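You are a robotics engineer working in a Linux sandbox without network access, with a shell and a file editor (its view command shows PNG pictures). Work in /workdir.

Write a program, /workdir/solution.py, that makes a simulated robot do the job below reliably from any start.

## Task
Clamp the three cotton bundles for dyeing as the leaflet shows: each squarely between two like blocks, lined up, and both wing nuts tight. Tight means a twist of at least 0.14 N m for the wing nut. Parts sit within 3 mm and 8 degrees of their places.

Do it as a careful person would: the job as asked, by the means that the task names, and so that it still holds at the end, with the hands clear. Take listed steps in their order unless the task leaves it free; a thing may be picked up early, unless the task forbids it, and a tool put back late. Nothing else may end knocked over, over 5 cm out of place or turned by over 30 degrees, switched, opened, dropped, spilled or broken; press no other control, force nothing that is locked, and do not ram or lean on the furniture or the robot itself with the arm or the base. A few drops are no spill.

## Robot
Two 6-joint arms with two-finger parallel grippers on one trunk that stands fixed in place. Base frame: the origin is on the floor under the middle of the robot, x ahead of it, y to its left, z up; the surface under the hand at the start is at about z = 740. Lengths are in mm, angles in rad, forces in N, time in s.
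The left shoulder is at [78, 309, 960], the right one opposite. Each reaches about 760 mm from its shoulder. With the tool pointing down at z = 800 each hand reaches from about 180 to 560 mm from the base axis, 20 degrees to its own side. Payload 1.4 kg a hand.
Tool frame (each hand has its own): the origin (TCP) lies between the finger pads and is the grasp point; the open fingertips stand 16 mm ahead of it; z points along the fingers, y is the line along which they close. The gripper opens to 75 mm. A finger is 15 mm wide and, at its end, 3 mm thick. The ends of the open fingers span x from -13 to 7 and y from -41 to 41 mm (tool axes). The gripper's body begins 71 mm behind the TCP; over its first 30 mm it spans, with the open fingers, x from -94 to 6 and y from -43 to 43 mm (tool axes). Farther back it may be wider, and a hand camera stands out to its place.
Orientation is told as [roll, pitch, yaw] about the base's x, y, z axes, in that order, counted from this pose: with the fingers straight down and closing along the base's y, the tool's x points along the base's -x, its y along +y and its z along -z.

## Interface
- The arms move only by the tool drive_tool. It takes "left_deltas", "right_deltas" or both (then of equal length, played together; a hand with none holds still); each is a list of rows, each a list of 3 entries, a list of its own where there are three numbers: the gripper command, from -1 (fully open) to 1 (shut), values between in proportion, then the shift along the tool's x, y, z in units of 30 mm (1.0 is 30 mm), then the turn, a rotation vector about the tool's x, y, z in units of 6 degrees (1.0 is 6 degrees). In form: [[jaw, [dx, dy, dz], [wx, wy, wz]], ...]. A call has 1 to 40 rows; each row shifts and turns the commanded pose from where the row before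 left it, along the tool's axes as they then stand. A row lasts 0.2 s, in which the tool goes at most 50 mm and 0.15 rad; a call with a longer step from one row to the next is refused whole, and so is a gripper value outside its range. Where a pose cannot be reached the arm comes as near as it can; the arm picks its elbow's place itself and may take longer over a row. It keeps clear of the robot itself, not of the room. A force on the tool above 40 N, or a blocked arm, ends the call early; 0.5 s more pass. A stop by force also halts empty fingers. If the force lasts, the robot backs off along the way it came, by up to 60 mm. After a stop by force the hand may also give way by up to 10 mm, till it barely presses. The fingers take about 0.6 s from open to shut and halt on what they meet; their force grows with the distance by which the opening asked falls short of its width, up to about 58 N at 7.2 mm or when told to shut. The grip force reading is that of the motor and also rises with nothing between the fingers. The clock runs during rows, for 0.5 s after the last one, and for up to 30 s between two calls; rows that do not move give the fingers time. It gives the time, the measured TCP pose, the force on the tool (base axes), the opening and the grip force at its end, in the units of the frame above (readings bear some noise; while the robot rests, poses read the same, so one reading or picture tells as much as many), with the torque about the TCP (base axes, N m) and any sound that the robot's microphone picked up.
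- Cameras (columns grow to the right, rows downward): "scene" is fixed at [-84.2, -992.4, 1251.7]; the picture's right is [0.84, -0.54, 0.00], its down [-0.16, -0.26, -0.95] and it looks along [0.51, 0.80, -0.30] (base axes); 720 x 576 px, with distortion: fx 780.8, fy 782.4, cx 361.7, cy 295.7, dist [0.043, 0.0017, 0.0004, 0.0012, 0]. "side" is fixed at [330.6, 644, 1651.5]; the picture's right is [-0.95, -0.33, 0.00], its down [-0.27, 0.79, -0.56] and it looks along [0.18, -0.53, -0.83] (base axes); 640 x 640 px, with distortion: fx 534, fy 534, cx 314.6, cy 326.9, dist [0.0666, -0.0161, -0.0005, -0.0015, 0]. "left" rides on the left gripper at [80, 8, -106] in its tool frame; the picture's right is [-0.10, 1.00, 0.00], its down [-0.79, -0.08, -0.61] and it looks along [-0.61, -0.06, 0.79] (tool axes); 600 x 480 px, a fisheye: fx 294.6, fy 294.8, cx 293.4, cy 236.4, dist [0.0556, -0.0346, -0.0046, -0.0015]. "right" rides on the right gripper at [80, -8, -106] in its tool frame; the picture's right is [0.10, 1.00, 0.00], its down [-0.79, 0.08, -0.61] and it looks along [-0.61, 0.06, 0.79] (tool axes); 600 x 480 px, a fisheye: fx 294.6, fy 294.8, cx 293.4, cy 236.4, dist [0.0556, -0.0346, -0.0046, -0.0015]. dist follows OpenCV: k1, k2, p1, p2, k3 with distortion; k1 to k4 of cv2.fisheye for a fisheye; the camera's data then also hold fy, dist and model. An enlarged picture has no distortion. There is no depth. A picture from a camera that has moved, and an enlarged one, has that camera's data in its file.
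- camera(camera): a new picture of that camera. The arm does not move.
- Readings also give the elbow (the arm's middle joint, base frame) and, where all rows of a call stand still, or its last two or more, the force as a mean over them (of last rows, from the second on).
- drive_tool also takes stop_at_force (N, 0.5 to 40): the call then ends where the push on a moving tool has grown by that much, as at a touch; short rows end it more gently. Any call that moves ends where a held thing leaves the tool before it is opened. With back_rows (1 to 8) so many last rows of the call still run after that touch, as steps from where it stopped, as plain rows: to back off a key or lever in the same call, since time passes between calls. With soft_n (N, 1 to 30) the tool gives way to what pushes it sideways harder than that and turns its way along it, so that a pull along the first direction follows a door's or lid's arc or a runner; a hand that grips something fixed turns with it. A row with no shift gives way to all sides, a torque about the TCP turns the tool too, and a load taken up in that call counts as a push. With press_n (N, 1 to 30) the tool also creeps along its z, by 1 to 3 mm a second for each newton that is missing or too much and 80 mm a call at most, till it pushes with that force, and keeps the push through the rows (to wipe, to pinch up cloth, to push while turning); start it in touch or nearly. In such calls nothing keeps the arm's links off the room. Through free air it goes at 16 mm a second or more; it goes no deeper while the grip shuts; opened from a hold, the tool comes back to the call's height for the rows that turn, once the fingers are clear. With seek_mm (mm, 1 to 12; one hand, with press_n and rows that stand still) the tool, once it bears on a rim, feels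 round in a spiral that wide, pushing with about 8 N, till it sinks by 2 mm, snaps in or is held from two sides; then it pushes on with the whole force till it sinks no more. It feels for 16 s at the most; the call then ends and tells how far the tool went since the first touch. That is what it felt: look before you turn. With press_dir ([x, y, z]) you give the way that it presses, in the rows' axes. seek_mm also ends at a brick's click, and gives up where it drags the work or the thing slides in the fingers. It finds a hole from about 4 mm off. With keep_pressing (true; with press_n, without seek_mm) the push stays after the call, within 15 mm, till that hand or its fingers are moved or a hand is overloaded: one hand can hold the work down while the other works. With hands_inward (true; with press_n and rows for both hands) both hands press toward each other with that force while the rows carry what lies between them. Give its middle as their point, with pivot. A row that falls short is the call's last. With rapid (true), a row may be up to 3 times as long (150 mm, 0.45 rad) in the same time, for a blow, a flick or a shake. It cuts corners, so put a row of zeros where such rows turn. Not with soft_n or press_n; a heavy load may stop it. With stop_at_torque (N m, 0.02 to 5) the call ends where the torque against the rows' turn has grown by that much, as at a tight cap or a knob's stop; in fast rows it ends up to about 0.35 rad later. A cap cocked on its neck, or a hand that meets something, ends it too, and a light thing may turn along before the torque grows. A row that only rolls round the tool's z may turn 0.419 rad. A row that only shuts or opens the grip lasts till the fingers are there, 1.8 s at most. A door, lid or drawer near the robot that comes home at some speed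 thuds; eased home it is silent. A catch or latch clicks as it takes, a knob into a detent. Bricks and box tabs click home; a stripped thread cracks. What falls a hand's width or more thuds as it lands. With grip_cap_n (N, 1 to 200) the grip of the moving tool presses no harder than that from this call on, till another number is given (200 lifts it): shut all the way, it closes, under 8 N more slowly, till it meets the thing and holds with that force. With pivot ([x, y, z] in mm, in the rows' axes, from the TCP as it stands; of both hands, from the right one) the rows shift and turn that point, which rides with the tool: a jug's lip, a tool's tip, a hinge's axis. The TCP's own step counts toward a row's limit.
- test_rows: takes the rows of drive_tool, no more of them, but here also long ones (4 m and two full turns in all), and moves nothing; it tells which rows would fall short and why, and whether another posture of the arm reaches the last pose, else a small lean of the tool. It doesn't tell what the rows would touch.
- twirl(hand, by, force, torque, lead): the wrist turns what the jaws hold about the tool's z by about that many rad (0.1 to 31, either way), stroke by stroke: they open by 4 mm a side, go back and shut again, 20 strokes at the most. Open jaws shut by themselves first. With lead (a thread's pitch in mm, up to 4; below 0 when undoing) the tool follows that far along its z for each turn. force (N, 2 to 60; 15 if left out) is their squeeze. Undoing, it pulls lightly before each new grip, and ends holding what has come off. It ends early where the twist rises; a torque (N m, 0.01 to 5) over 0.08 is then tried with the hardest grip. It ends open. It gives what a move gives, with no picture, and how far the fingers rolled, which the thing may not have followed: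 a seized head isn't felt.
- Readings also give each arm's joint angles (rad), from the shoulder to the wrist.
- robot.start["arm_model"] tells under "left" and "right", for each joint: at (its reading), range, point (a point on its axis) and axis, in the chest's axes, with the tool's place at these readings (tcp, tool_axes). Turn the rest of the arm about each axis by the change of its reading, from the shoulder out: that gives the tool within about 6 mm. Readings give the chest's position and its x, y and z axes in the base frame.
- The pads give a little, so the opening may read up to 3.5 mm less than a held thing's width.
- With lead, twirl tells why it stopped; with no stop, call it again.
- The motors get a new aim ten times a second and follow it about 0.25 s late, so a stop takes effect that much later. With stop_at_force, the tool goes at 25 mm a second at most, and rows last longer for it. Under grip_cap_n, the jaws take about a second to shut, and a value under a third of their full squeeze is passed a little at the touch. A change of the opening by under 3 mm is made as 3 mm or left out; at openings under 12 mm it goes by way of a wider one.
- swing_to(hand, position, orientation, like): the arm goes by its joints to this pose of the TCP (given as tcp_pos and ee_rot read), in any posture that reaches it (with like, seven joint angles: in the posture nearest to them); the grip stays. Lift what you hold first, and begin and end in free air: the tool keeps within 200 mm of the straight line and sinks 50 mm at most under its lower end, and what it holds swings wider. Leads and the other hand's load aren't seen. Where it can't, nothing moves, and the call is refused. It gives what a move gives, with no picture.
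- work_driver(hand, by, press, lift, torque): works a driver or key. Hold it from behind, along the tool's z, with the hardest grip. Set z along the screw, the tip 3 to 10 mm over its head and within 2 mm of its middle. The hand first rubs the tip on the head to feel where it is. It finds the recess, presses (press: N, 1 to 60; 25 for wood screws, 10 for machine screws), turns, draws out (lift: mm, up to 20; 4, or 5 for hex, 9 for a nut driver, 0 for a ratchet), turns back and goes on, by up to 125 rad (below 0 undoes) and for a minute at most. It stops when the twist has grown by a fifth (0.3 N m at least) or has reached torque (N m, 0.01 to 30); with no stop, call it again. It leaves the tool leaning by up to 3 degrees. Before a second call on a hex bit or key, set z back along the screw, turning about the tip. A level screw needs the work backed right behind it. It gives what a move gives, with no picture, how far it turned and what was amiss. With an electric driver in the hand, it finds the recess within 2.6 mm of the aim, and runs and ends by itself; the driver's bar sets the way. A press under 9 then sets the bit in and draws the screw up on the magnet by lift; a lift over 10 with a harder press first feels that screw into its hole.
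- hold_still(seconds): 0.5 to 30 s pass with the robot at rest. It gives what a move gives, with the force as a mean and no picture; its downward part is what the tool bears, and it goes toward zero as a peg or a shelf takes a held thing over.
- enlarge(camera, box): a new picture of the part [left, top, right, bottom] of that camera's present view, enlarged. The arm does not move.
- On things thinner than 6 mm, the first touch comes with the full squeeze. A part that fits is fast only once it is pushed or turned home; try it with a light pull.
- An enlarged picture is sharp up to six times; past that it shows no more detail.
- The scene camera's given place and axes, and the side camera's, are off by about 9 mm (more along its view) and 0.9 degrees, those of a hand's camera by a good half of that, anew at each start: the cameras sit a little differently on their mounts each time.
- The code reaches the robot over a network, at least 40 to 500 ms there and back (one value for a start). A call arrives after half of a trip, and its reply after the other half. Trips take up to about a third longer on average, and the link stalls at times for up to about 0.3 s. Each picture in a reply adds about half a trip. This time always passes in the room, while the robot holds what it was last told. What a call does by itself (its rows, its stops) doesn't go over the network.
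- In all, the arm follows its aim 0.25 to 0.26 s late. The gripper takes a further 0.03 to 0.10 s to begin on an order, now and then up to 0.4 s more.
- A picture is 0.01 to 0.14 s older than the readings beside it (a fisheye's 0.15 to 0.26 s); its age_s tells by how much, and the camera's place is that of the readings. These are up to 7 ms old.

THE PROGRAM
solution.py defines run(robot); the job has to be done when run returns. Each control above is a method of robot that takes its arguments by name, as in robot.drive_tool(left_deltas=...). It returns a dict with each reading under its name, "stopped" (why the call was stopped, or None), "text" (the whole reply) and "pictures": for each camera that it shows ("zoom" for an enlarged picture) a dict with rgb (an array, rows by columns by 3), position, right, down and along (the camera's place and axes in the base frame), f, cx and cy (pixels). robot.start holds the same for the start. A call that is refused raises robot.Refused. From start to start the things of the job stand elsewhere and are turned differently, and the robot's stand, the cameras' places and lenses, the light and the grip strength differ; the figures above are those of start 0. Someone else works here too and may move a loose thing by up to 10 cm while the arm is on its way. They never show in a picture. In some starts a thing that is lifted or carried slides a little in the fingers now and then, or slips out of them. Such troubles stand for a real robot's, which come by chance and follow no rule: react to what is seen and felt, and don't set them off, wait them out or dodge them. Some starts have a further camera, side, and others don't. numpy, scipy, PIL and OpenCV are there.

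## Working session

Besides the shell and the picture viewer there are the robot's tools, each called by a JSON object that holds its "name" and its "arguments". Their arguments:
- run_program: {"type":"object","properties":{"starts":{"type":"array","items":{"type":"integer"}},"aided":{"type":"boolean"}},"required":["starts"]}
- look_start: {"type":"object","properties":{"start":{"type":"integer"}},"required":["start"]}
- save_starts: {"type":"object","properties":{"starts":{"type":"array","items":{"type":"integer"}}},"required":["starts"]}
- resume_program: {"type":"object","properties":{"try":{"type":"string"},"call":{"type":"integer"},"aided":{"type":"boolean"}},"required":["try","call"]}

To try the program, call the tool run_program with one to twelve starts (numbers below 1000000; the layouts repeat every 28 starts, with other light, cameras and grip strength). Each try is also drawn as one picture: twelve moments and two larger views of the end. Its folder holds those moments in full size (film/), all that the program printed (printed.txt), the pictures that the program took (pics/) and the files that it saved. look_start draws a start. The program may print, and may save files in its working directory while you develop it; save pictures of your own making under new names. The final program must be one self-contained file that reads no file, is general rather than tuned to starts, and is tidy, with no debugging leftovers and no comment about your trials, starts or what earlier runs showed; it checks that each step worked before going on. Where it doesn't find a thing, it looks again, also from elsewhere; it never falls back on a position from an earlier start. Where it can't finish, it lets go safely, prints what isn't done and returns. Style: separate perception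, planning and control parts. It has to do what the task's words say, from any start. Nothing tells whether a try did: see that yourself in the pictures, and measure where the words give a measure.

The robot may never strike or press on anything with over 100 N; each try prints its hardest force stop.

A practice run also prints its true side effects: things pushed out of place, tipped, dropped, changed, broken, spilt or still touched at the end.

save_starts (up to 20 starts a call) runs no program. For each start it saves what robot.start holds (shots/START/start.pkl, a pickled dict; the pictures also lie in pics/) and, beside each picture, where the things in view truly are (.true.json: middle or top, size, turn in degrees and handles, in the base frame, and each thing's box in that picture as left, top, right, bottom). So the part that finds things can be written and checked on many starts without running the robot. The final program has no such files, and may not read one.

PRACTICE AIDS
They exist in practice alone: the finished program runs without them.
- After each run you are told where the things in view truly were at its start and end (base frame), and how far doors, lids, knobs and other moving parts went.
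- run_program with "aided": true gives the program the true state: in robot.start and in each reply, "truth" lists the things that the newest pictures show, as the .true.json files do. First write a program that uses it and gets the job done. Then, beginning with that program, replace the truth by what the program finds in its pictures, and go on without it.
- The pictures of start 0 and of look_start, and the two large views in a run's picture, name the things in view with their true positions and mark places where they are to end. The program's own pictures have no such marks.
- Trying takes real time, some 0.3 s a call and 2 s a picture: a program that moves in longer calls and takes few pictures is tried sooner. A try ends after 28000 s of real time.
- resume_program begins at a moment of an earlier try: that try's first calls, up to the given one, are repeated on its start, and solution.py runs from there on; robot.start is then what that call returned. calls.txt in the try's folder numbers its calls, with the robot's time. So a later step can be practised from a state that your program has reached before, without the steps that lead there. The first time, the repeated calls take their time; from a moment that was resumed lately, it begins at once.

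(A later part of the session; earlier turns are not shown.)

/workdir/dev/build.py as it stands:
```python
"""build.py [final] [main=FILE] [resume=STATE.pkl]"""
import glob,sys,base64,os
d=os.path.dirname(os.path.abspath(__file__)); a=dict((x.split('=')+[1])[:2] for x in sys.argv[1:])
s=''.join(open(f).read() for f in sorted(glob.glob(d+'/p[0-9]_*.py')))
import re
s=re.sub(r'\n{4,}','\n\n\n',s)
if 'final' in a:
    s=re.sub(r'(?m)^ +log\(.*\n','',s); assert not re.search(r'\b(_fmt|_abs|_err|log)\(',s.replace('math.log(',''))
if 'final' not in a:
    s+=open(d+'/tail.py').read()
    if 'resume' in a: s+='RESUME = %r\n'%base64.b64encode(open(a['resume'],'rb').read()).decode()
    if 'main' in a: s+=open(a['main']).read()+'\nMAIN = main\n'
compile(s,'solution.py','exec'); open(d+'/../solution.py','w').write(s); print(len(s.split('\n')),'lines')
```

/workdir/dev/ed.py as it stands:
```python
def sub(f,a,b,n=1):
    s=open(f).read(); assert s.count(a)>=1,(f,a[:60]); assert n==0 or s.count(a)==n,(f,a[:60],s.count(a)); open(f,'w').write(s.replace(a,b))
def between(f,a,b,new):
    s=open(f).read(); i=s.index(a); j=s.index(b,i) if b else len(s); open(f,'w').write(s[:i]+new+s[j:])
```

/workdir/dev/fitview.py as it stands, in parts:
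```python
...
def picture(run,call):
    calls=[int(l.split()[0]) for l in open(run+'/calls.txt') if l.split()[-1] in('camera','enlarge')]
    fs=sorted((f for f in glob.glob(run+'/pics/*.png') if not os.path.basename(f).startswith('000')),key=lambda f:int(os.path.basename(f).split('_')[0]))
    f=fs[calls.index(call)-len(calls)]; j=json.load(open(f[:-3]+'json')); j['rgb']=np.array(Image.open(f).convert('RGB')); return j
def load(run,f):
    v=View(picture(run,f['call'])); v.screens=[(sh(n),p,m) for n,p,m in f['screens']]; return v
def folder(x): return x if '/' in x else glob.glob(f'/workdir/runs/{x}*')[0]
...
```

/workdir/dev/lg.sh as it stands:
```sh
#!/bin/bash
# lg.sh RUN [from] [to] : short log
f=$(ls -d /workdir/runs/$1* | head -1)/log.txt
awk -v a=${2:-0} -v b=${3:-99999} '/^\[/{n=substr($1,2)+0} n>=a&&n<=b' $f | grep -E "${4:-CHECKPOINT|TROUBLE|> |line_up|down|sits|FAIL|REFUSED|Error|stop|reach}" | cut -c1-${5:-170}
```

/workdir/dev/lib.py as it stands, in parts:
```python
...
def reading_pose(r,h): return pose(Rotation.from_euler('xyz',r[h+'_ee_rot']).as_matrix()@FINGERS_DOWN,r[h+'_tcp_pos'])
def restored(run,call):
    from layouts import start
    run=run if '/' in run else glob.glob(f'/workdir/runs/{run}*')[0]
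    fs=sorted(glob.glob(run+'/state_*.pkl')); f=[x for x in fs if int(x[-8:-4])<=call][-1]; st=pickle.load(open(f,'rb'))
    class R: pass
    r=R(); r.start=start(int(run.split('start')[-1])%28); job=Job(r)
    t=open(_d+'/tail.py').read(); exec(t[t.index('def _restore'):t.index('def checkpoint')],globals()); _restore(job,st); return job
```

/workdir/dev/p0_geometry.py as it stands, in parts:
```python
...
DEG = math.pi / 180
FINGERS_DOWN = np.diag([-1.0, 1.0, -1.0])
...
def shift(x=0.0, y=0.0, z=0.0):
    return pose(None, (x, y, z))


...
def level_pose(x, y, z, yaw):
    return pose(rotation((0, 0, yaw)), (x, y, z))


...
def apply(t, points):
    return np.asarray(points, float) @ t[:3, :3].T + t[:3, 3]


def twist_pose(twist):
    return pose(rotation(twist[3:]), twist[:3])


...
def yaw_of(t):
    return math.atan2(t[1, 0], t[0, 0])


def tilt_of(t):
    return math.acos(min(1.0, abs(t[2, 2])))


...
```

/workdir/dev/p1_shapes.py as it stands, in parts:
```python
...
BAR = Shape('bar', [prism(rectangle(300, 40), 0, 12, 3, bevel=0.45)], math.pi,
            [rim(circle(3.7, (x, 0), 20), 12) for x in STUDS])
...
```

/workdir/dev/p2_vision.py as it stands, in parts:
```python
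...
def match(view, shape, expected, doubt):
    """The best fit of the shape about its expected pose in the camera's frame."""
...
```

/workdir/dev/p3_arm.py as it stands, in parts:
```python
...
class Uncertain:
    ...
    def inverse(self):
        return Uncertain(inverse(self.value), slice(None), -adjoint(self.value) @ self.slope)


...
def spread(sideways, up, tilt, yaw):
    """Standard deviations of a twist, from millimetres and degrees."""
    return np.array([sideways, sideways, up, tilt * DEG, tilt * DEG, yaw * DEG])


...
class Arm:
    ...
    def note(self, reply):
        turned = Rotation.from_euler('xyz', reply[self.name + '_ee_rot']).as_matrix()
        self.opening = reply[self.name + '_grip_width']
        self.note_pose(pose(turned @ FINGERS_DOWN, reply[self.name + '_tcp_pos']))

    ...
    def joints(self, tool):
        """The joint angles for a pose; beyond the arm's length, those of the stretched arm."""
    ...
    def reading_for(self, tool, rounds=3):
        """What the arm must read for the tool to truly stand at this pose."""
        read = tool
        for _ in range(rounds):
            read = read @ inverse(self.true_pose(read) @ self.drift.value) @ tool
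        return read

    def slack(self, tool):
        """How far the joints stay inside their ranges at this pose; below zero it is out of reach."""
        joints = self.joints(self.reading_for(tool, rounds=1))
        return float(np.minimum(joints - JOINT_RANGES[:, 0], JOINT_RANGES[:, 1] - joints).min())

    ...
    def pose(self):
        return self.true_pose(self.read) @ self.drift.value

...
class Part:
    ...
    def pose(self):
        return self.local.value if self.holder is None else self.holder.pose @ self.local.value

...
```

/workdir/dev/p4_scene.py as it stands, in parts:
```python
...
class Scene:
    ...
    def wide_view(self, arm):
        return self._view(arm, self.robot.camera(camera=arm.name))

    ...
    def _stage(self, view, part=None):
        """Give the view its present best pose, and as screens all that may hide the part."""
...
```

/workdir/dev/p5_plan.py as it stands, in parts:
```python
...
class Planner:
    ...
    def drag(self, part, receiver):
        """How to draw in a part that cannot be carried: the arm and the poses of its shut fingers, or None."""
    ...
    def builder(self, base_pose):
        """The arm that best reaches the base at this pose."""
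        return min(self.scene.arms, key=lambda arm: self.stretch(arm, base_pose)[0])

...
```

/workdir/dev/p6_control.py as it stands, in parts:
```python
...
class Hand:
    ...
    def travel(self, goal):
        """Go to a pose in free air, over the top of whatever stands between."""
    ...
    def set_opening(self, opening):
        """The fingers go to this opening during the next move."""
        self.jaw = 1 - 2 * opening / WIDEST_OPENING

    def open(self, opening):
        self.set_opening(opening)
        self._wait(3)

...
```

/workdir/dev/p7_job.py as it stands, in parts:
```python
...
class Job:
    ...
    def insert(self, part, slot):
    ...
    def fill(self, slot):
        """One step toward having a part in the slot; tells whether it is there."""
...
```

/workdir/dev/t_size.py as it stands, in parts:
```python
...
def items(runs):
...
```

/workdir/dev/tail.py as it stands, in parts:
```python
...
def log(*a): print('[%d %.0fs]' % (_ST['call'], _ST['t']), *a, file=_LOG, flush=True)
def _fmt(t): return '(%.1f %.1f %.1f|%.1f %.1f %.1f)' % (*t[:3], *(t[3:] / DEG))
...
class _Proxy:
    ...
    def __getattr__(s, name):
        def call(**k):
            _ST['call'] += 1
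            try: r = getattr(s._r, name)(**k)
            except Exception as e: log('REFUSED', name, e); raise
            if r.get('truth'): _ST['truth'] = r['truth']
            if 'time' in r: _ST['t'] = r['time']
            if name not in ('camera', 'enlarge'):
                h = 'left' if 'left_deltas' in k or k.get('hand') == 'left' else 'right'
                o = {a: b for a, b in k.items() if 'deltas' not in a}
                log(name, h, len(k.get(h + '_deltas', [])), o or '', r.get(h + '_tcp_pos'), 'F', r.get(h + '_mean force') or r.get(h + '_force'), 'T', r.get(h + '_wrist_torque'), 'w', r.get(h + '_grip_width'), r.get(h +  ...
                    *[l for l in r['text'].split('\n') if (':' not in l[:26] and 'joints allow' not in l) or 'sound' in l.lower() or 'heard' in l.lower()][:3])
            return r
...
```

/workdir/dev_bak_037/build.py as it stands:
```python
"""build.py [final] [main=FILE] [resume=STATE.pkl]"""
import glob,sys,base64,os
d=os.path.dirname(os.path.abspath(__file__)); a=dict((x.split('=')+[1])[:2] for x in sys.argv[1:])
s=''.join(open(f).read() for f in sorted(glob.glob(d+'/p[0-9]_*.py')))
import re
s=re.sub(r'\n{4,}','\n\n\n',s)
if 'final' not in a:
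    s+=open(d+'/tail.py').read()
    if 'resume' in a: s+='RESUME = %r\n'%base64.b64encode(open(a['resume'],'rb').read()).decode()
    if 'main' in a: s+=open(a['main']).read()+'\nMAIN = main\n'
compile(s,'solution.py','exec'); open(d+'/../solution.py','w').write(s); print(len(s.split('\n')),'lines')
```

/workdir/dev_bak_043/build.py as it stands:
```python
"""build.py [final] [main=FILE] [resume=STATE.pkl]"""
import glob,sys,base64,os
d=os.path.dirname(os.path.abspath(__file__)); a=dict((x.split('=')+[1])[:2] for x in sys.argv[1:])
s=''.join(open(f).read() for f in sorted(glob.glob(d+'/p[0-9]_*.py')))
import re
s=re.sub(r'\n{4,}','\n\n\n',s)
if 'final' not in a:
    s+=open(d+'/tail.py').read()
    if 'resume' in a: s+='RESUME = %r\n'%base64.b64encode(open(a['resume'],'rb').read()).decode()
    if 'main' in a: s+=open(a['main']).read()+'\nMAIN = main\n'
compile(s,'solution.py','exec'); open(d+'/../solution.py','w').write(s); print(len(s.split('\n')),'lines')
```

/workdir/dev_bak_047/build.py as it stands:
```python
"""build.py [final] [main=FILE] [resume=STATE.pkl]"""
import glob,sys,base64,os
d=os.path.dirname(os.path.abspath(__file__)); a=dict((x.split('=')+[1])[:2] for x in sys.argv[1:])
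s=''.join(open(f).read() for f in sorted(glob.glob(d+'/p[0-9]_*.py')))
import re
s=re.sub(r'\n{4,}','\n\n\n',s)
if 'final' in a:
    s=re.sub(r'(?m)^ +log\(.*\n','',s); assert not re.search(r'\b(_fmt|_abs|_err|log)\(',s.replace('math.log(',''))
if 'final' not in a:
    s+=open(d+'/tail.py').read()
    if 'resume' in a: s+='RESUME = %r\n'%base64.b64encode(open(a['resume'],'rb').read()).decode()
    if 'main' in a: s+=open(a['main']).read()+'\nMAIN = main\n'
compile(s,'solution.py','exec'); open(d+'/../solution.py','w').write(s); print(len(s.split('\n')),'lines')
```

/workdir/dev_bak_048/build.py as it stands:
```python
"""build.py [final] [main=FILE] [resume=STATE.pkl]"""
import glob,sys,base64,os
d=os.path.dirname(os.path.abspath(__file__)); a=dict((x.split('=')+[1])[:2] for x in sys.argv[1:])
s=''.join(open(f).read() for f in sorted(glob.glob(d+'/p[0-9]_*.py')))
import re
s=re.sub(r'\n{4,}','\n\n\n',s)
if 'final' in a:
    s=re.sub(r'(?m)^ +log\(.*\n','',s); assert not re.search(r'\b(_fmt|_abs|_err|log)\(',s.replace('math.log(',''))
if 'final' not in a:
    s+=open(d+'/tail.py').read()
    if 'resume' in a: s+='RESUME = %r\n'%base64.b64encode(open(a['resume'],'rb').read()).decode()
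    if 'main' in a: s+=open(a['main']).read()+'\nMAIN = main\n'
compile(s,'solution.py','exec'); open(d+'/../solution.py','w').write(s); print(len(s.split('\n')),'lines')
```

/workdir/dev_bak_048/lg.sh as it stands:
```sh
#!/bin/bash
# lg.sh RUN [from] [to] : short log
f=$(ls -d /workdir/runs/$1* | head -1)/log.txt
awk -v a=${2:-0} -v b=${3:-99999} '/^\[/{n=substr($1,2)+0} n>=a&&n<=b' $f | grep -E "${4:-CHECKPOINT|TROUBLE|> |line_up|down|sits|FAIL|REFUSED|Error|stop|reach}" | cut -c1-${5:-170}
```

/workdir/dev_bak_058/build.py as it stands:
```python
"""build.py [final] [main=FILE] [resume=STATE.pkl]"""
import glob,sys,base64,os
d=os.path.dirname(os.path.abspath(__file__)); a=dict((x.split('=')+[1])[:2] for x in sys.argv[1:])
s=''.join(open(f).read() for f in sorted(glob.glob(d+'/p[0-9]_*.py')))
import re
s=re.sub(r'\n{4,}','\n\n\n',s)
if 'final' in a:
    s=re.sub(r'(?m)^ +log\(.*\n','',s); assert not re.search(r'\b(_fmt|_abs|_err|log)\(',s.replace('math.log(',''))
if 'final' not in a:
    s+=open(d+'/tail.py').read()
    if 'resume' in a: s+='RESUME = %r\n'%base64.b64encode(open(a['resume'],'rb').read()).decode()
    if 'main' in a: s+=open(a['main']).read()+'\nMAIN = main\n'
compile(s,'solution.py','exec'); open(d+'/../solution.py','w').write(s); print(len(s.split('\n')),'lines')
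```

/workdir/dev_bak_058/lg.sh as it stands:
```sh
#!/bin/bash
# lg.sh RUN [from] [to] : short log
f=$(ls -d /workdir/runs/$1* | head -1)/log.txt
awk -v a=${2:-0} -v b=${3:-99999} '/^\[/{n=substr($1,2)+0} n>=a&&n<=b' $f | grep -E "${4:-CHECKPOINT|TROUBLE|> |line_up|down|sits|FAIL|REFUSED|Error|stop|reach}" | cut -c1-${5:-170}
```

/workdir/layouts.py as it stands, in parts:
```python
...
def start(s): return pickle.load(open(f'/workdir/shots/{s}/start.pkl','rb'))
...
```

```bash
cd /workdir/dev; export OMP_NUM_THREADS=1 OPENBLAS_NUM_THREADS=1; ./lg.sh 059_start158 318 336 "drive_tool" 700; ls ../runs/059_start158/ ../runs/059_start158/film; cat > /tmp/t3.py <<'E'
import sys,time; sys.path.insert(0,'/workdir/dev')
from lib import *
job=restored('059_start158',322); P=job.planner; S=job.scene; bar=S.bar
print(bar.position,yaw_of(bar.pose)/DEG,S.base.position,yaw_of(S.base.pose)/DEG)
rec=P.builder(S.base.pose); print(rec.name,rec.errors.value[:12]/DEG,rec.errors.value[12:])
t=time.time(); arm,tools=P.drag(bar,rec)
for t in [shift(z=45)@tools[0]]+tools: print(t[:3,3],arm.reading_for(t)[:3,3],tilt_of(t)/DEG,arm.joints(arm.reading_for(t)),arm.slack(t))
E
python /tmp/t3.py
```

```text
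[319 576s] drive_tool left 3  [419.8, 92.2, 816.8] F [-0.04, 0.52, 0.66] T [-0.01, 0.02, 0.03] w 50.3 0.0 
[320 578s] drive_tool left 6  [418.6, 92.5, 860.2] F [0.66, -0.41, -1.31] T [0.02, -0.02, -0.01] w 50.3 0.2 
[323 586s] drive_tool left 19  [662.6, 288.5, 817.3] F [-3.28, -0.07, -0.05] T [-0.02, 0.0, 0.0] w 62.4 0.0 
[325 588s] drive_tool left 5  [665.5, 289.0, 814.5] F [2.85, 0.36, -0.07] T [0.02, -0.01, 0.03] w 62.4 0.1 
[327 591s] drive_tool left 5  [667.0, 290.1, 818.6] F [-4.66, -0.08, 0.79] T [0.04, -0.02, 0.0] w 62.4 0.1 
[329 596s] drive_tool left 6 {'grip_cap_n': 20} [666.1, 289.5, 816.4] F [0.59, 0.21, -0.23] T [0.04, -0.07, -0.03] w 0.0 21.2 
[330 600s] drive_tool left 13  [634.1, 258.9, 719.6] F [-5.4, 7.9, 9.7] T [-0.01, -0.12, 0.07] w 0.0 0.0 stopped in row 5 (left hand): the force on the tool passed its limit at 73 N (the readings are from after the stop); the commanded pose is now the measured one stopped in row 5 (left hand): the force on the tool passed its limit at 73 N (the readings are from after the stop); the commanded pose is now the measured one
[331 601s] drive_tool left 3  [629.4, 256.6, 714.6] F [9.56, 18.34, 13.35] T [0.03, 0.03, -0.06] w 14.0 0.0 stopped in row 1 (left hand): the arm was blocked (hand on something outside); the commanded pose is now the measured one stopped in row 1 (left hand): the arm was blocked (hand on something outside); the commanded pose is now the measured one
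[332 606s] drive_tool left 40  [491.7, 271.6, 849.1] F [-6.1, -0.3, -0.2] T [0.0, 0.05, -0.01] w 62.0 0.0  left hand out of reach, approached as far as the arm can: row 14 (row 14: joint 4 at its end (1 is at the shoulder); short by 6.0 mm and 0.105 rad)
[333 610s] drive_tool left 16  [683.7, 294.0, 830.7] F [-5.89, 0.48, 3.95] T [0.08, 0.54, -0.09] w 61.6 0.0 
[335 612s] drive_tool left 4  [661.4, 292.0, 877.7] F [-3.34, -0.6, 0.01] T [-0.01, -0.03, 0.0] w 62.0 0.0 
[336 613s] drive_tool left 3  [652.9, 291.9, 892.4] F [5.57, 0.56, 0.45] T [-0.05, 0.03, 0.01] w 62.0 0.1 
../runs/059_start158/:
calls.txt
film
film.png
fits.pkl
log.txt
pics
printed.txt
solution.py
state_0019.pkl
state_0027.pkl
state_0056.pkl
state_0085.pkl
state_0106.pkl
state_0119.pkl
state_0145.pkl
state_0148.pkl
state_0161.pkl
state_0180.pkl
state_0193.pkl
state_0216.pkl
state_0235.pkl
state_0255.pkl
state_0274.pkl
state_0299.pkl
state_0322.pkl
state_0331.pkl
state_0332.pkl
state_0344.pkl
state_0351.pkl
state_0352.pkl
state_0364.pkl
state_0374.pkl
state_0384.pkl
state_0397.pkl
truths.pkl

../runs/059_start158/film:
00_0s.png
01_30s.png
02_70s.png
03_102s.png
04_149s.png
05_193s.png
06_277s.png
07_356s.png
08_493s.png
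09_610s.png
10_785s.png
11_801s.png
[636.99 294.21 739.27] 87.54696330760297 [444.5  178.64 741.11] -101.055334362089
left [-0.    0.13 -0.12  4.66  1.01  2.14  0.26  0.94  1.18  0.08 -0.46 -0.14] [23.77  3.69  2.37]
[664.89 294.25 802.49] [664.39 289.38 814.77] 14.999999999999995 [ 0.06  1.22  0.39  1.15 -0.03  1.46] 0.060658546212865205
[664.89 294.25 757.49] [665.09 289.42 769.69] 14.999999999999995 [ 0.06  1.27  0.47  1.03 -0.03  1.46] 0.13274047473487954
[645.71 294.25 757.8 ] [646.14 289.46 768.52] 11.999999999999986 [ 0.07  1.22  0.57  1.04 -0.03  1.46] 0.23003050678963433
[627.36 294.23 758.04] [627.72 289.45 766.32] 6.000000000000026 [ 0.07  1.26  0.47  1.2  -0.02  1.46] 0.13326828282124958
[608.2  294.22 758.22] [608.59 289.47 765.05] 3.0000000000000444 [ 0.07  1.21  0.57  1.21 -0.02  1.46] 0.22736650397475622
```

```bash
cd /workdir/dev; export OMP_NUM_THREADS=1 OPENBLAS_NUM_THREADS=1; python fitview.py 059_start158 579 580 581 full; python - <<'E'
from fitview import *
run=folder('059_start158')
for c in (324,326,328,334): print(c,{k:v for k,v in picture(run,c).items() if k in('position','right','down','along')})
E
```

```text
324 {'position': [611.4, 210.6, 912.5], 'right': [-0.9201, 0.147, -0.3629], 'down': [-0.1124, 0.7888, 0.6043], 'along': [0.3751, 0.5968, -0.7093]}
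326 {'position': [614.1, 212.0, 910.6], 'right': [-0.9192, 0.1521, -0.3632], 'down': [-0.1062, 0.7925, 0.6005], 'along': [0.3791, 0.5906, -0.7124]}
328 {'position': [615.9, 212.9, 915.0], 'right': [-0.9188, 0.1457, -0.3668], 'down': [-0.1127, 0.7938, 0.5976], 'along': [0.3782, 0.5905, -0.7129]}
334 {'position': [625.2, 216.4, 920.4], 'right': [-0.8838, 0.1413, -0.4461], 'down': [-0.1712, 0.7895, 0.5894], 'along': [0.4354, 0.5972, -0.6736]}
```

View /workdir/m.png

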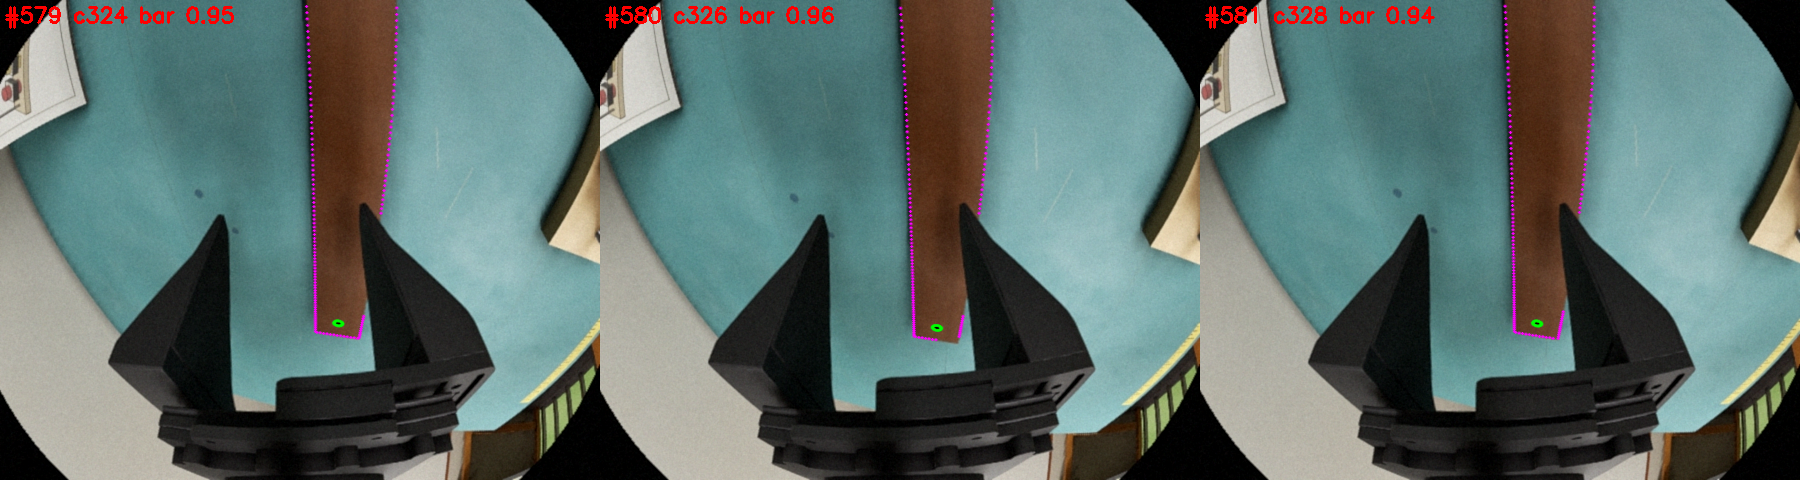

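View /workdir/runs/059_start158/film/09_610s.png

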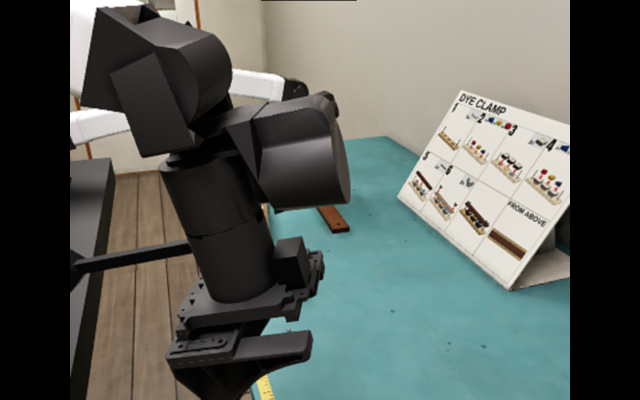

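```bash
cd /workdir/dev; python - <<'E'
from ed import *
sub('tail.py',"r.get(h + '_gripper_force'), r['stopped'] or '',","r.get(h + '_gripper_force'), 'J', ' '.join('%.2f' % x for x in r.get(h + '_joint angles') or r.get(h + '_joint_angles') or []), r['stopped'] or '',")
E
cat m_bar.py; cat > m_one.py <<'E'
def main(job):
    hand = job.hands[job.scene.arms[0]]; send = hand._send
    def logged(twists, **o):
        twists = list(twists); r = hand.arm.read
        if len(twists) == 13:
            for t in twists: r = r @ twist_pose(t); log('   row', _fmt(t), r[:3, 3], '%.2f %.2f %.2f %.2f %.2f %.2f' % tuple(hand.arm.joints(r)))
        send(twists, **o)
    hand._send = logged
    try: job.fill(job.slots[9])
    except Trouble as e: log(e)
    log(hand.reply['text'])
E
python build.py main=m_one.py resume=../runs/059_start158/state_0322.pkl
```

```text
def main(job):
    job.persist(job.fill, job.slots[-3])
2412 lines
```

{"name": "resume_program", "arguments": {"try": "059_start158", "call": 322, "aided": true}}

```text
start 158: the program ran to its end; ended at 592 s after 7 calls; force stops 0; side effects: none; picture: runs/060_start158/film.png
truly, at the start (base frame, mm): dye clamp base middle [512.0, 139.0, 784.0], turned -71.0 degrees; round resist block middle [419.0, 327.0, 748.0], turned -88.0 degrees; round resist block middle [493.0, 372.0, 748.0], turned -147.0 degrees; folded cotton bundle middle [577.0, -90.0, 750.0], turned -164.0 degrees; square resist block middle [418.0, 420.0, 748.0], turned -54.0 degrees; square resist block middle [525.0, 453.0, 748.0], turned -18.0 degrees; folded cotton bundle middle [572.0, -182.0, 750.0], turned 84.0 degrees; triangle resist block middle [473.0, 573.0, 748.0], turned -51.0 degrees; triangle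 resist block middle [563.0, 373.0, 748.0], turned -76.0 degrees; folded cotton bundle middle [508.0, -279.0, 750.0], turned -99.0 degrees; clamp bar middle [638.0, 291.0, 746.0], turned 87.0 degrees; wing nut middle [484.0, -88.0, 750.0], turned -130.0 degrees; wing nut middle [432.0, -200.0, 750.0], turned -77.0 degrees
truly, at the end (base frame, mm): dye clamp base middle [446.0, 174.0, 784.0], turned -101.0 degrees; round resist block middle [461.0, 248.0, 796.0], turned -81.0 degrees; round resist block middle [460.0, 249.0, 760.0], turned 99.0 degrees; folded cotton bundle middle [445.0, 174.0, 778.0], turned -101.0 degrees; square resist block middle [446.0, 173.0, 760.0], turned -102.0 degrees; square resist block middle [445.0, 173.0, 796.0], turned -11.0 degrees; folded cotton bundle middle [431.0, 100.0, 778.0], turned 169.0 degrees; triangle resist block middle [423.0, 95.0, 760.0], turned 139.0 degrees; triangle resist block middle [426.0, 106.0, 796.0], turned 19.0 degrees; folded cotton bundle middle [461.0, 247.0, 778.0], turned 169.0 degrees; clamp bar middle [638.0, 291.0, 746.0], turned 87.0 degrees; wing nut middle [484.0, -88.0, 750.0], turned -130.0 degrees; wing nut middle [432.0, -200.0, 750.0], turned -77.0 degrees; dye clamp leaflet middle [927.0, 13.0, 873.0], turned -90.0 degrees; centre medallion middle [505.0, -715.0, 744.0], turned -90.0 degrees
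ro(-0 -1|-0) sq(1 0|-1) tr(1 -0|0) bu(1 1|0) bu(0 -1|0) bu(-0 -1|0) ro(0 1|0) sq(1 -1|0) tr(-0 0|0)
calls 329 sim 590.5 cpu 3 missing []
```

```bash
cd /workdir/dev; cut -c1-220 ../runs/060_start158/log.txt | head -60
```

```text
[322 0s] CHECKPOINT fill bar
[322 0s] > bring bar9  
[322 0s] CHECKPOINT draw_in bar9  
[323 586s] drive_tool left 19  [662.0, 288.1, 816.5] F [-2.86, -0.04, -0.6] T [-0.02, -0.01, -0.01] w 62.4 0.2 J -0.06 1.21 0.00 0.66 0.91 1.54 1.46 
[324 586s]   measure #0 bar 9 OK sup 0.95 shown 0.62 d 173 (1.1 -10.1 1.1|0.3 0.5 -0.4) err [ 6.2  3.6 -0.5] 0.1
[325 588s] drive_tool left 5  [668.9, 290.4, 817.5] F [-4.75, -0.27, 0.15] T [0.01, -0.04, 0.04] w 62.4 0.1 J -0.07 1.25 0.00 0.58 0.93 1.53 1.45 
[326 588s]   measure #1 bar 9 OK sup 0.92 shown 0.59 d 173 (0.7 -4.1 0.3|0.5 0.2 0.1) err [10.2  4.  -0.4] 0.2
[327 590s] drive_tool left 5  [665.5, 289.4, 814.8] F [3.21, 0.01, -0.53] T [0.01, -0.02, 0.0] w 62.4 0.1 J -0.07 1.25 0.00 0.57 0.95 1.53 1.46 
[328 590s]   measure #2 bar 9 OK sup 0.94 shown 0.62 d 172 (2.9 -3.8 2.5|0.1 0.2 -0.1) err [14.2  8.1  0.1] 0.1
[328 590s] TROUBLE in draw_in the bar has moved
[328 590s] TROUBLE in bring the bar has moved
[328 590s] TROUBLE in fill the bar has moved
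[328 590s] the bar has moved
[328 590s] time: 590.5
left_tcp_pos: [665.5, 289.4, 814.8]
left_ee_rot: [-0.368, -0.002, 1.515]
left_force: [-3.9, -0.6, 0.2]
left_mean force: [3.21, 0.01, -0.53]
left_wrist_torque: [0.01, -0.02, 0.0]
left_grip_width: 62.4
left_gripper_force: 0.1
left_joint angles: [-0.066, 1.255, 0.0, 0.569, 0.953, 1.529, 1.456]
left_elbow: [330.0, 317.9, 1042.0]
right_tcp_pos: [315.9, -429.3, 943.6]
right_ee_rot: [0.019, -0.29, -0.444]
right_force: [0.2, -0.2, -0.1]
right_mean force: [-0.11, 0.14, -0.04]
right_wrist_torque: [-0.01, 0.02, 0.02]
right_grip_width: 63.6
right_gripper_force: 0.0
right_joint angles: [-0.48, -0.035, 0.0, 1.995, 0.894, 1.541, -0.035]
right_elbow: [70.0, -304.9, 1223.9]
left joints allow a turn about the tool's z of: [0.175, -0.524]
chest position: [-0.0, -0.1, 960.1]
chest axes: [[1.0, 0.0, 0.0], [0.0, 1.0, 0.0], [0.0, 0.0, 1.0]]
[328 590s] left errors [ 0.   0.1 -0.3  4.7  1.   2.1  0.3  1.   1.3  0.  -0.6 -0.1] [23.5  3.5  2.3]
[328 590s] right errors [ 0.4 -1.3  0.3  2.5 -1.4 -0.   0.6  0.8  0.9  0.  -0.5 -0.1] [12.3  6.4 -2.2]
[328 590s] 0 round (460.5 253.2 788.5 yaw 178.7 tilt 0.1)
[328 590s] 1 square (444.6 178.7 753.1 yaw -11.1 tilt 0.5)
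[328 590s] 2 triangle (427.0 104.8 789.6 yaw -101.4 tilt 0.5)
[328 590s] 3 round (459.2 253.3 752.6 yaw 58.9 tilt 0.5)
[328 590s] 4 square (445.0 178.6 788.9 yaw 169.2 tilt 0.2)
[328 590s] 5 triangle (426.1 104.9 753.6 yaw -101.1 tilt 0.5)
[328 590s] 6 bundle (460.5 252.4 769.0 yaw 79.0 tilt 0.9)
[328 590s] 7 bundle (429.8 104.8 769.8 yaw -101.4 tilt 1.3)
[328 590s] 8 bundle (444.4 178.9 769.4 yaw 78.7 tilt 0.7)
[328 590s] 9 bar (652.2 299.1 740.1 yaw 87.1 tilt 1.3)
[328 590s] 10 base (444.5 178.6 741.1 yaw -101.1 tilt 0.5)
[328 590s] 11 nut (430.5 -196.2 740.0 yaw 103.5 tilt 0.1)
[328 590s] 12 nut (482.5 -84.9 740.1 yaw 49.8 tilt 0.1)
[328 590s] CHECKPOINT end
[329 590s] true lower round block [-0.3 -0.6  0. ] est (0.0 0.0 0.0|0.0 0.0 0.0)
[329 590s] true lower square block [1.  0.2 0. ] est (0.0 0.0 0.0|0.0 0.0 0.0)
[329 590s] true lower triangle block [ 0.5 -0.4  0. ] est (0.0 0.0 0.0|0.0 0.0 0.0)
[329 590s] true bundle on the round block [1.5 0.8 0. ] est (-0.7 -1.3 0.3|0.5 -0.5 0.0)
[329 590s] true bundle on the square block [ 0.2 -1.   0. ] est (0.1 0.4 0.3|0.1 0.2 -0.2)
[329 590s] true bundle on the triangle block [-0.5 -0.6  0. ] est (-0.5 -0.5 0.2|-0.6 -0.4 -0.4)
[329 590s] true upper round block [0.5 0.6 0. ] est (-1.0 0.2 -0.1|-0.2 0.4 -0.3)
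[329 590s] true upper square block [ 1.2 -0.8  0. ] est (-0.1 0.2 -0.2|-0.3 0.6 0.2)
[329 590s] true upper triangle block [-0.   0.5  0. ] est (0.1 0.7 -0.0|-0.0 0.0 -0.4)
```

```bash
cd /workdir/dev; export OMP_NUM_THREADS=1 OPENBLAS_NUM_THREADS=1; cat > /tmp/t3.py <<'E'
import sys,time; sys.path.insert(0,'/workdir/dev')
from lib import *
job=restored('059_start158',322); P=job.planner; S=job.scene; bar=S.bar
rec=P.builder(S.base.pose)
t=time.time(); arm,tools=P.drag(bar,rec)
for dx in (0,4,8,12,16,20):
    for t in tools[:2]:
        t=shift(dx,2)@t; r=arm.reading_for(t); print(dx,t[:3,3],r[:3,3],round(tilt_of(r)/DEG),arm.joints(r),round(arm.slack(t),2))
from layouts import start
s=start(18); print(s['left_joint angles'], arm.joints(reading_pose(s,'left')))
r=pose(Rotation.from_euler('xyz',[-0.368, -0.002, 1.515]).as_matrix()@FINGERS_DOWN,[665.5, 289.4, 814.8]); print(arm.joints(r))
for j in s['arm_model']['left']['joints'] if 'joints' in s['arm_model']['left'] else s['arm_model']['left']: print(j)
E
python /tmp/t3.py
```

```text
0 [664.89 296.25 757.49] [665.09 291.52 769.67] 21 [ 0.07  1.28  0.47  1.03 -0.04  1.46] 0.13
0 [645.71 296.25 757.8 ] [646.14 291.56 768.5 ] 18 [ 0.07  1.22  0.57  1.04 -0.03  1.46] 0.23
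4 [668.89 296.25 757.49] [669.   291.5  769.77] 21 [ 0.07  1.31  0.4   1.06 -0.04  1.46] 0.06
4 [649.71 296.25 757.8 ] [650.08 291.54 768.6 ] 18 [ 0.07  1.25  0.51  1.07 -0.03  1.46] 0.17
8 [672.89 296.25 757.49] [672.88 291.48 769.87] 21 [ 0.07  1.35  0.31  1.1  -0.04  1.46] -0.02
8 [653.71 296.25 757.8 ] [654.   291.53 768.7 ] 18 [ 0.07  1.28  0.45  1.1  -0.03  1.46] 0.11
12 [676.89 296.25 757.49] [676.69 291.46 769.96] 21 [ 0.07  1.41  0.2   1.16 -0.04  1.46] -0.13
12 [657.71 296.25 757.8 ] [657.9  291.51 768.79] 18 [ 0.07  1.31  0.37  1.13 -0.03  1.46] 0.04
16 [680.89 296.25 757.49] [680.32 291.38 770.11] 21 [ 0.07  1.5   0.    1.26 -0.04  1.46] -0.36
16 [661.71 296.25 757.8 ] [661.76 291.49 768.89] 18 [ 0.07  1.36  0.28  1.18 -0.03  1.46] -0.05
20 [684.89 296.25 757.49] [684.33 291.2  770.56] 21 [ 0.07  1.5   0.    1.27 -0.04  1.46] -0.36
20 [665.71 296.25 757.8 ] [665.53 291.46 768.96] 18 [ 0.07  1.43  0.15  1.25 -0.03  1.46] -0.17
[-0.454, 0.099, 0.0, 1.717, 1.328, 1.578, -0.454] [ 0.45  0.1   1.48  1.57  0.01 -0.45]
[ 0.07  1.25  0.33  1.19 -0.04  1.46]
at
range
point
axis
slides
tcp
tool_axes
```

```bash
cd /workdir/dev; export OMP_NUM_THREADS=1 OPENBLAS_NUM_THREADS=1; cat > /tmp/t3.py <<'E'
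import sys,time; sys.path.insert(0,'/workdir/dev')
from fitview import *
B=level_pose(638,291,740,87*DEG)
for r,ids in (('059_start158',(579,580,581)),('060_start158',(0,1,2))):
    run=folder(r); F=pickle.load(open(run+'/fits.pkl','rb'))
    for i in ids:
        f=F[i]; v=load(run,f); cam=B@inverse(f['place']); e=B@inverse(f['expected'])
        rot=lambda a,b: Rotation.from_matrix(a[:3,:3]@b[:3,:3].T).as_rotvec()/DEG
        print(i,'read',v.pose[:3,3],'fit-read',cam[:3,3]-v.pose[:3,3],rot(cam,v.pose),'exp-read',e[:3,3]-v.pose[:3,3],rot(e,v.pose),'sd',np.sqrt(np.diag(f['doubt']))*[1,1,1,57,57,57])
        print('     tip true',apply(cam,(8,-22,133)),'read',apply(v.pose,(8,-22,133)))
E
python /tmp/t3.py
```

```text
579 read [611.4 210.6 912.5] fit-read [ 13.65   1.87 -17.57] [0.38 7.59 2.48] exp-read [ 22.78   3.27 -17.08] [0.01 8.11 2.08] sd [2.99 3.   1.24 0.46 0.46 3.99]
     tip true [652.31 277.99 780.03] read [656.4  273.8  801.97]
580 read [614.1 212.  910.6] fit-read [  9.58   0.35 -19.11] [0.53 7.8  2.5 ] exp-read [ 15.13   3.03 -17.61] [0.23 8.06 2.48] sd [2.99 2.55 0.95 0.53 0.41 3.99]
     tip true [650.88 277.3  776.26] read [659.51 274.33 799.74]
581 read [615.9 212.9 915. ] fit-read [  6.89   1.21 -19.01] [0.34 7.25 2.51] exp-read [ 10.38   0.53 -18.6 ] [0.39 7.99 2.5 ] sd [3.07 2.55 0.9  0.6  0.42 3.99]
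     tip true [651.12 278.63 780.79] read [661.33 275.14 804.1 ]
0 read [611.7 210.3 912.5] fit-read [ 12.41   1.35 -18.84] [0.43 7.82 2.51] exp-read [ 22.77   3.27 -17.1 ] [0.02 8.11 2.08] sd [2.99 3.   1.24 0.46 0.46 3.99]
     tip true [650.4  277.11 778.5 ] read [656.27 273.35 801.7 ]
1 read [616.5 213.4 913.5] fit-read [  8.33   1.16 -19.25] [0.36 7.67 2.48] exp-read [ 13.89   2.04 -18.63] [0.21 8.17 2.52] sd [3.01 2.58 0.96 0.54 0.42 3.99]
     tip true [653.45 279.14 779.15] read [663.   275.64 803.04]
2 read [615.3 212.3 912.2] fit-read [  4.86  -1.78 -21.66] [0.56 7.84 2.56] exp-read [  9.18   1.44 -18.81] [0.35 8.   2.48] sd [3.06 2.56 0.91 0.6  0.42 3.99]
     tip true [646.62 275.43 775.11] read [660.14 274.52 801.04]
```

```bash
cd /workdir/dev; sed -n 322,331p ../runs/059_start158/calls.txt | tr '\n' ';'; cat > m_one.py <<'E'
def main(job):
    arm = job.scene.arms[0]; hand = job.hands[arm]; S = job.scene; bar = S.bar; robot = S.robot
    B = level_pose(638, 291, 740, 87 * DEG)
    a, tools = job.planner.drag(bar, arm); goal = shift(z=45) @ tools[0]
    hand.set_opening(62)
    def look(tag):
        v = S.wide_view(arm); S._stage(v, bar); d = np.diag(np.square(spread(8, 3, 1, 2)))
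        f = match(v, BAR, inverse(v.pose) @ B, d); f = match(v, BAR, f.place, d)
        cam = B @ inverse(f.place); rd = arm.read @ arm.lens
        log('LOOK', tag, 'read', arm.read[:3, 3], 'elbow %.2f' % arm.joints(arm.read)[2], 'tip true-read', apply(cam, (8, -22, 133)) - apply(rd, (8, -22, 133)), Rotation.from_matrix(cam[:3, :3] @ rd[:3, :3].T).as_rotvec() / DEG, '%.2f' % f.support)
    for dx in (0, 0, -10, -20, -40, -20, 0):
        hand.travel(shift(dx) @ goal); look(dx)
        for k in range(2):
            r = robot.hold_still(seconds=0.5 + 0.3 * k); arm.note(r); look('  held')
E
python build.py main=m_one.py resume=../runs/059_start158/state_0322.pkl
```

```text
322 579.8 s enlarge;323 585.9 s drive_tool;324 586.0 s camera;325 588.4 s drive_tool;326 588.5 s camera;327 590.9 s drive_tool;328 591.0 s camera;329 596.4 s drive_tool;330 600.1 s drive_tool;331 600.9 s drive_tool;2415 lines
```

{"name": "resume_program", "arguments": {"try": "059_start158", "call": 322, "aided": true}}

```text
start 158: the program ran to its end; ended at 640 s after 43 calls; force stops 0; side effects: none; picture: runs/061_start158/film.png
truly, at the start (base frame, mm): dye clamp base middle [512.0, 139.0, 784.0], turned -71.0 degrees; round resist block middle [419.0, 327.0, 748.0], turned -88.0 degrees; round resist block middle [493.0, 372.0, 748.0], turned -147.0 degrees; folded cotton bundle middle [577.0, -90.0, 750.0], turned -164.0 degrees; square resist block middle [418.0, 420.0, 748.0], turned -54.0 degrees; square resist block middle [525.0, 453.0, 748.0], turned -18.0 degrees; folded cotton bundle middle [572.0, -182.0, 750.0], turned 84.0 degrees; triangle resist block middle [473.0, 573.0, 748.0], turned -51.0 degrees; triangle resist block middle [563.0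, 373.0, 748.0], turned -76.0 degrees; folded cotton bundle middle [508.0, -279.0, 750.0], turned -99.0 degrees; clamp bar middle [638.0, 291.0, 746.0], turned 87.0 degrees; wing nut middle [484.0, -88.0, 750.0], turned -130.0 degrees; wing nut middle [432.0, -200.0, 750.0], turned -77.0 degrees
truly, at the end (base frame, mm): dye clamp base middle [446.0, 174.0, 784.0], turned -101.0 degrees; round resist block middle [461.0, 248.0, 796.0], turned -81.0 degrees; round resist block middle [460.0, 249.0, 760.0], turned 99.0 degrees; folded cotton bundle middle [445.0, 174.0, 778.0], turned -101.0 degrees; square resist block middle [445.0, 173.0, 796.0], turned -11.0 degrees; folded cotton bundle middle [431.0, 100.0, 778.0], turned 169.0 degrees; triangle resist block middle [426.0, 106.0, 796.0], turned 19.0 degrees; folded cotton bundle middle [461.0, 247.0, 778.0], turned 169.0 degrees; clamp bar middle [638.0, 291.0, 746.0], turned 87.0 degrees; wing nut middle [484.0, -88.0, 750.0], turned -130.0 degrees; wing nut middle [432.0, -200.0, 750.0], turned -77.0 degrees; dye clamp leaflet middle [927.0, 13.0, 873.0], turned -90.0 degrees; centre medallion middle [505.0, -715.0, 744.0], turned -90.0 degrees
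ro(-0 -1|-0) sq(1 -1|0) tr(-0 0|0) bu(1 1|0) bu(0 -1|0) bu(-0 -1|0) ro(0 1|0) sq(1 -1|0) tr(-0 0|0)
calls 365 sim 638.6 cpu 24 missing []
```

```bash
cd /workdir/dev; grep -E "LOOK|drive|Error" ../runs/061_start158/log.txt | cut -c1-170
```

```text
[323 585s] drive_tool left 19  [663.9, 288.8, 819.2] F [-4.19, -0.16, -0.47] T [0.02, -0.05, 0.03] w 62.4 0.0 J -0.07 1.20 0.00 0.67 0.89 1.53 1.47 
[324 585s] LOOK 0 read [663.3 289.7 819.2] elbow 0.43 tip true-read [ -5.6   3.3 -22.5] [0.3 6.1 2.5] 0.94
[326 587s] LOOK   held read [663.4 289.6 819.2] elbow 0.43 tip true-read [ -5.7   2.7 -22.5] [0.4 6.1 2.5] 0.94
[328 590s] LOOK   held read [663.4 289.6 819.1] elbow 0.43 tip true-read [ -5.7   3.2 -22.5] [0.3 6.1 2.4] 0.95
[329 593s] drive_tool left 5  [664.2, 288.8, 812.0] F [0.57, -0.07, -0.39] T [-0.01, 0.03, 0.01] w 62.4 0.1 J -0.06 1.23 0.00 0.63 0.91 1.54 1.46 
[330 593s] LOOK 0 read [663.7 289.2 812. ] elbow 0.40 tip true-read [ -7.7   4.  -23. ] [0.4 6.  2.5] 0.95
[332 595s] LOOK   held read [663.7 289.2 812. ] elbow 0.40 tip true-read [ -7.7   3.8 -23. ] [0.4 6.  2.5] 0.95
[334 597s] LOOK   held read [663.7 289.1 812.1] elbow 0.40 tip true-read [ -7.6   3.7 -23.1] [0.4 6.3 2.5] 0.95
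[335 600s] drive_tool left 5  [655.9, 288.5, 816.3] F [-1.1, -0.12, 0.02] T [0.01, 0.02, 0.04] w 62.4 0.1 J -0.07 1.15 0.00 0.76 0.85 1.53 1.46 
[336 600s] LOOK -10 read [655.4 289.  816.5] elbow 0.52 tip true-read [ -3.2   3.9 -22.3] [0.4 5.9 2.4] 0.88
[338 602s] LOOK   held read [655.4 289.  816.5] elbow 0.52 tip true-read [ -3.1   3.7 -22.2] [0.4 6.2 2.4] 0.90
[340 605s] LOOK   held read [655.4 289.  816.4] elbow 0.52 tip true-read [ -3.2   3.4 -22.2] [0.4 6.1 2.4] 0.91
[341 608s] drive_tool left 5  [645.2, 289.7, 815.5] F [-0.34, -0.11, 0.62] T [0.04, 0.0, 0.03] w 62.4 0.0 J -0.07 1.08 0.00 0.91 0.78 1.54 1.46 
[342 608s] LOOK -20 read [644.3 290.5 815.8] elbow 0.67 tip true-read [ -0.9   2.1 -20.6] [0.5 6.2 2.6] 0.95
[344 610s] LOOK   held read [644.1 290.4 815.6] elbow 0.67 tip true-read [ -0.8   2.  -20.8] [0.5 6.3 2.6] 0.95
[346 613s] LOOK   held read [644.1 290.4 815.4] elbow 0.67 tip true-read [ -0.9   2.1 -20.7] [0.5 6.2 2.6] 0.95
[347 617s] drive_tool left 9  [626.0, 289.2, 813.9] F [-3.36, -0.32, 0.61] T [-0.02, -0.05, 0.0] w 62.4 0.0 J -0.07 0.98 0.00 1.11 0.68 1.54 1.46 
[348 617s] LOOK -40 read [625.4 290.3 814.2] elbow 0.87 tip true-read [  1.7   7.7 -22.3] [-0.2  6.6  2.2] 0.87
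[350 619s] LOOK   held read [625.4 290.3 814.2] elbow 0.87 tip true-read [  1.7   7.4 -22.3] [-0.2  6.6  2.2] 0.89
[352 622s] LOOK   held read [625.6 290.3 814.3] elbow 0.87 tip true-read [  1.7   7.5 -22.4] [-0.2  6.6  2.2] 0.90
[353 625s] drive_tool left 9  [644.3, 290.1, 813.4] F [2.51, 0.18, 0.35] T [0.0, 0.04, -0.03] w 62.4 0.0 J -0.07 1.08 0.00 0.92 0.77 1.53 1.46 
[354 625s] LOOK -20 read [643.4 290.8 813.5] elbow 0.68 tip true-read [ -0.9   1.6 -20.9] [0.5 6.4 2.6] 0.96
[356 628s] LOOK   held read [643.4 290.7 813.5] elbow 0.68 tip true-read [ -1.1   1.2 -21. ] [0.6 6.2 2.6] 0.96
[358 630s] LOOK   held read [643.3 290.7 813.5] elbow 0.68 tip true-read [ -1.    1.1 -20.8] [0.6 6.3 2.6] 0.96
[359 634s] drive_tool left 9  [665.7, 288.2, 813.3] F [-5.28, 0.08, -0.15] T [0.01, -0.01, 0.0] w 62.4 0.1 J -0.06 1.24 0.00 0.61 0.93 1.54 1.46 
[360 634s] LOOK 0 read [665.4 288.8 814.1] elbow 0.37 tip true-read [-14.9   3.8 -31.7] [0.3 7.5 2.5] 0.95
[362 636s] LOOK   held read [666.6 289.  815.2] elbow 0.37 tip true-read [ -9.1   3.3 -23. ] [0.5 6.3 2.5] 0.94
[364 639s] LOOK   held read [666.6 289.  815.3] elbow 0.37 tip true-read [ -9.2   3.1 -22.8] [0.4 6.1 2.5] 0.94
```

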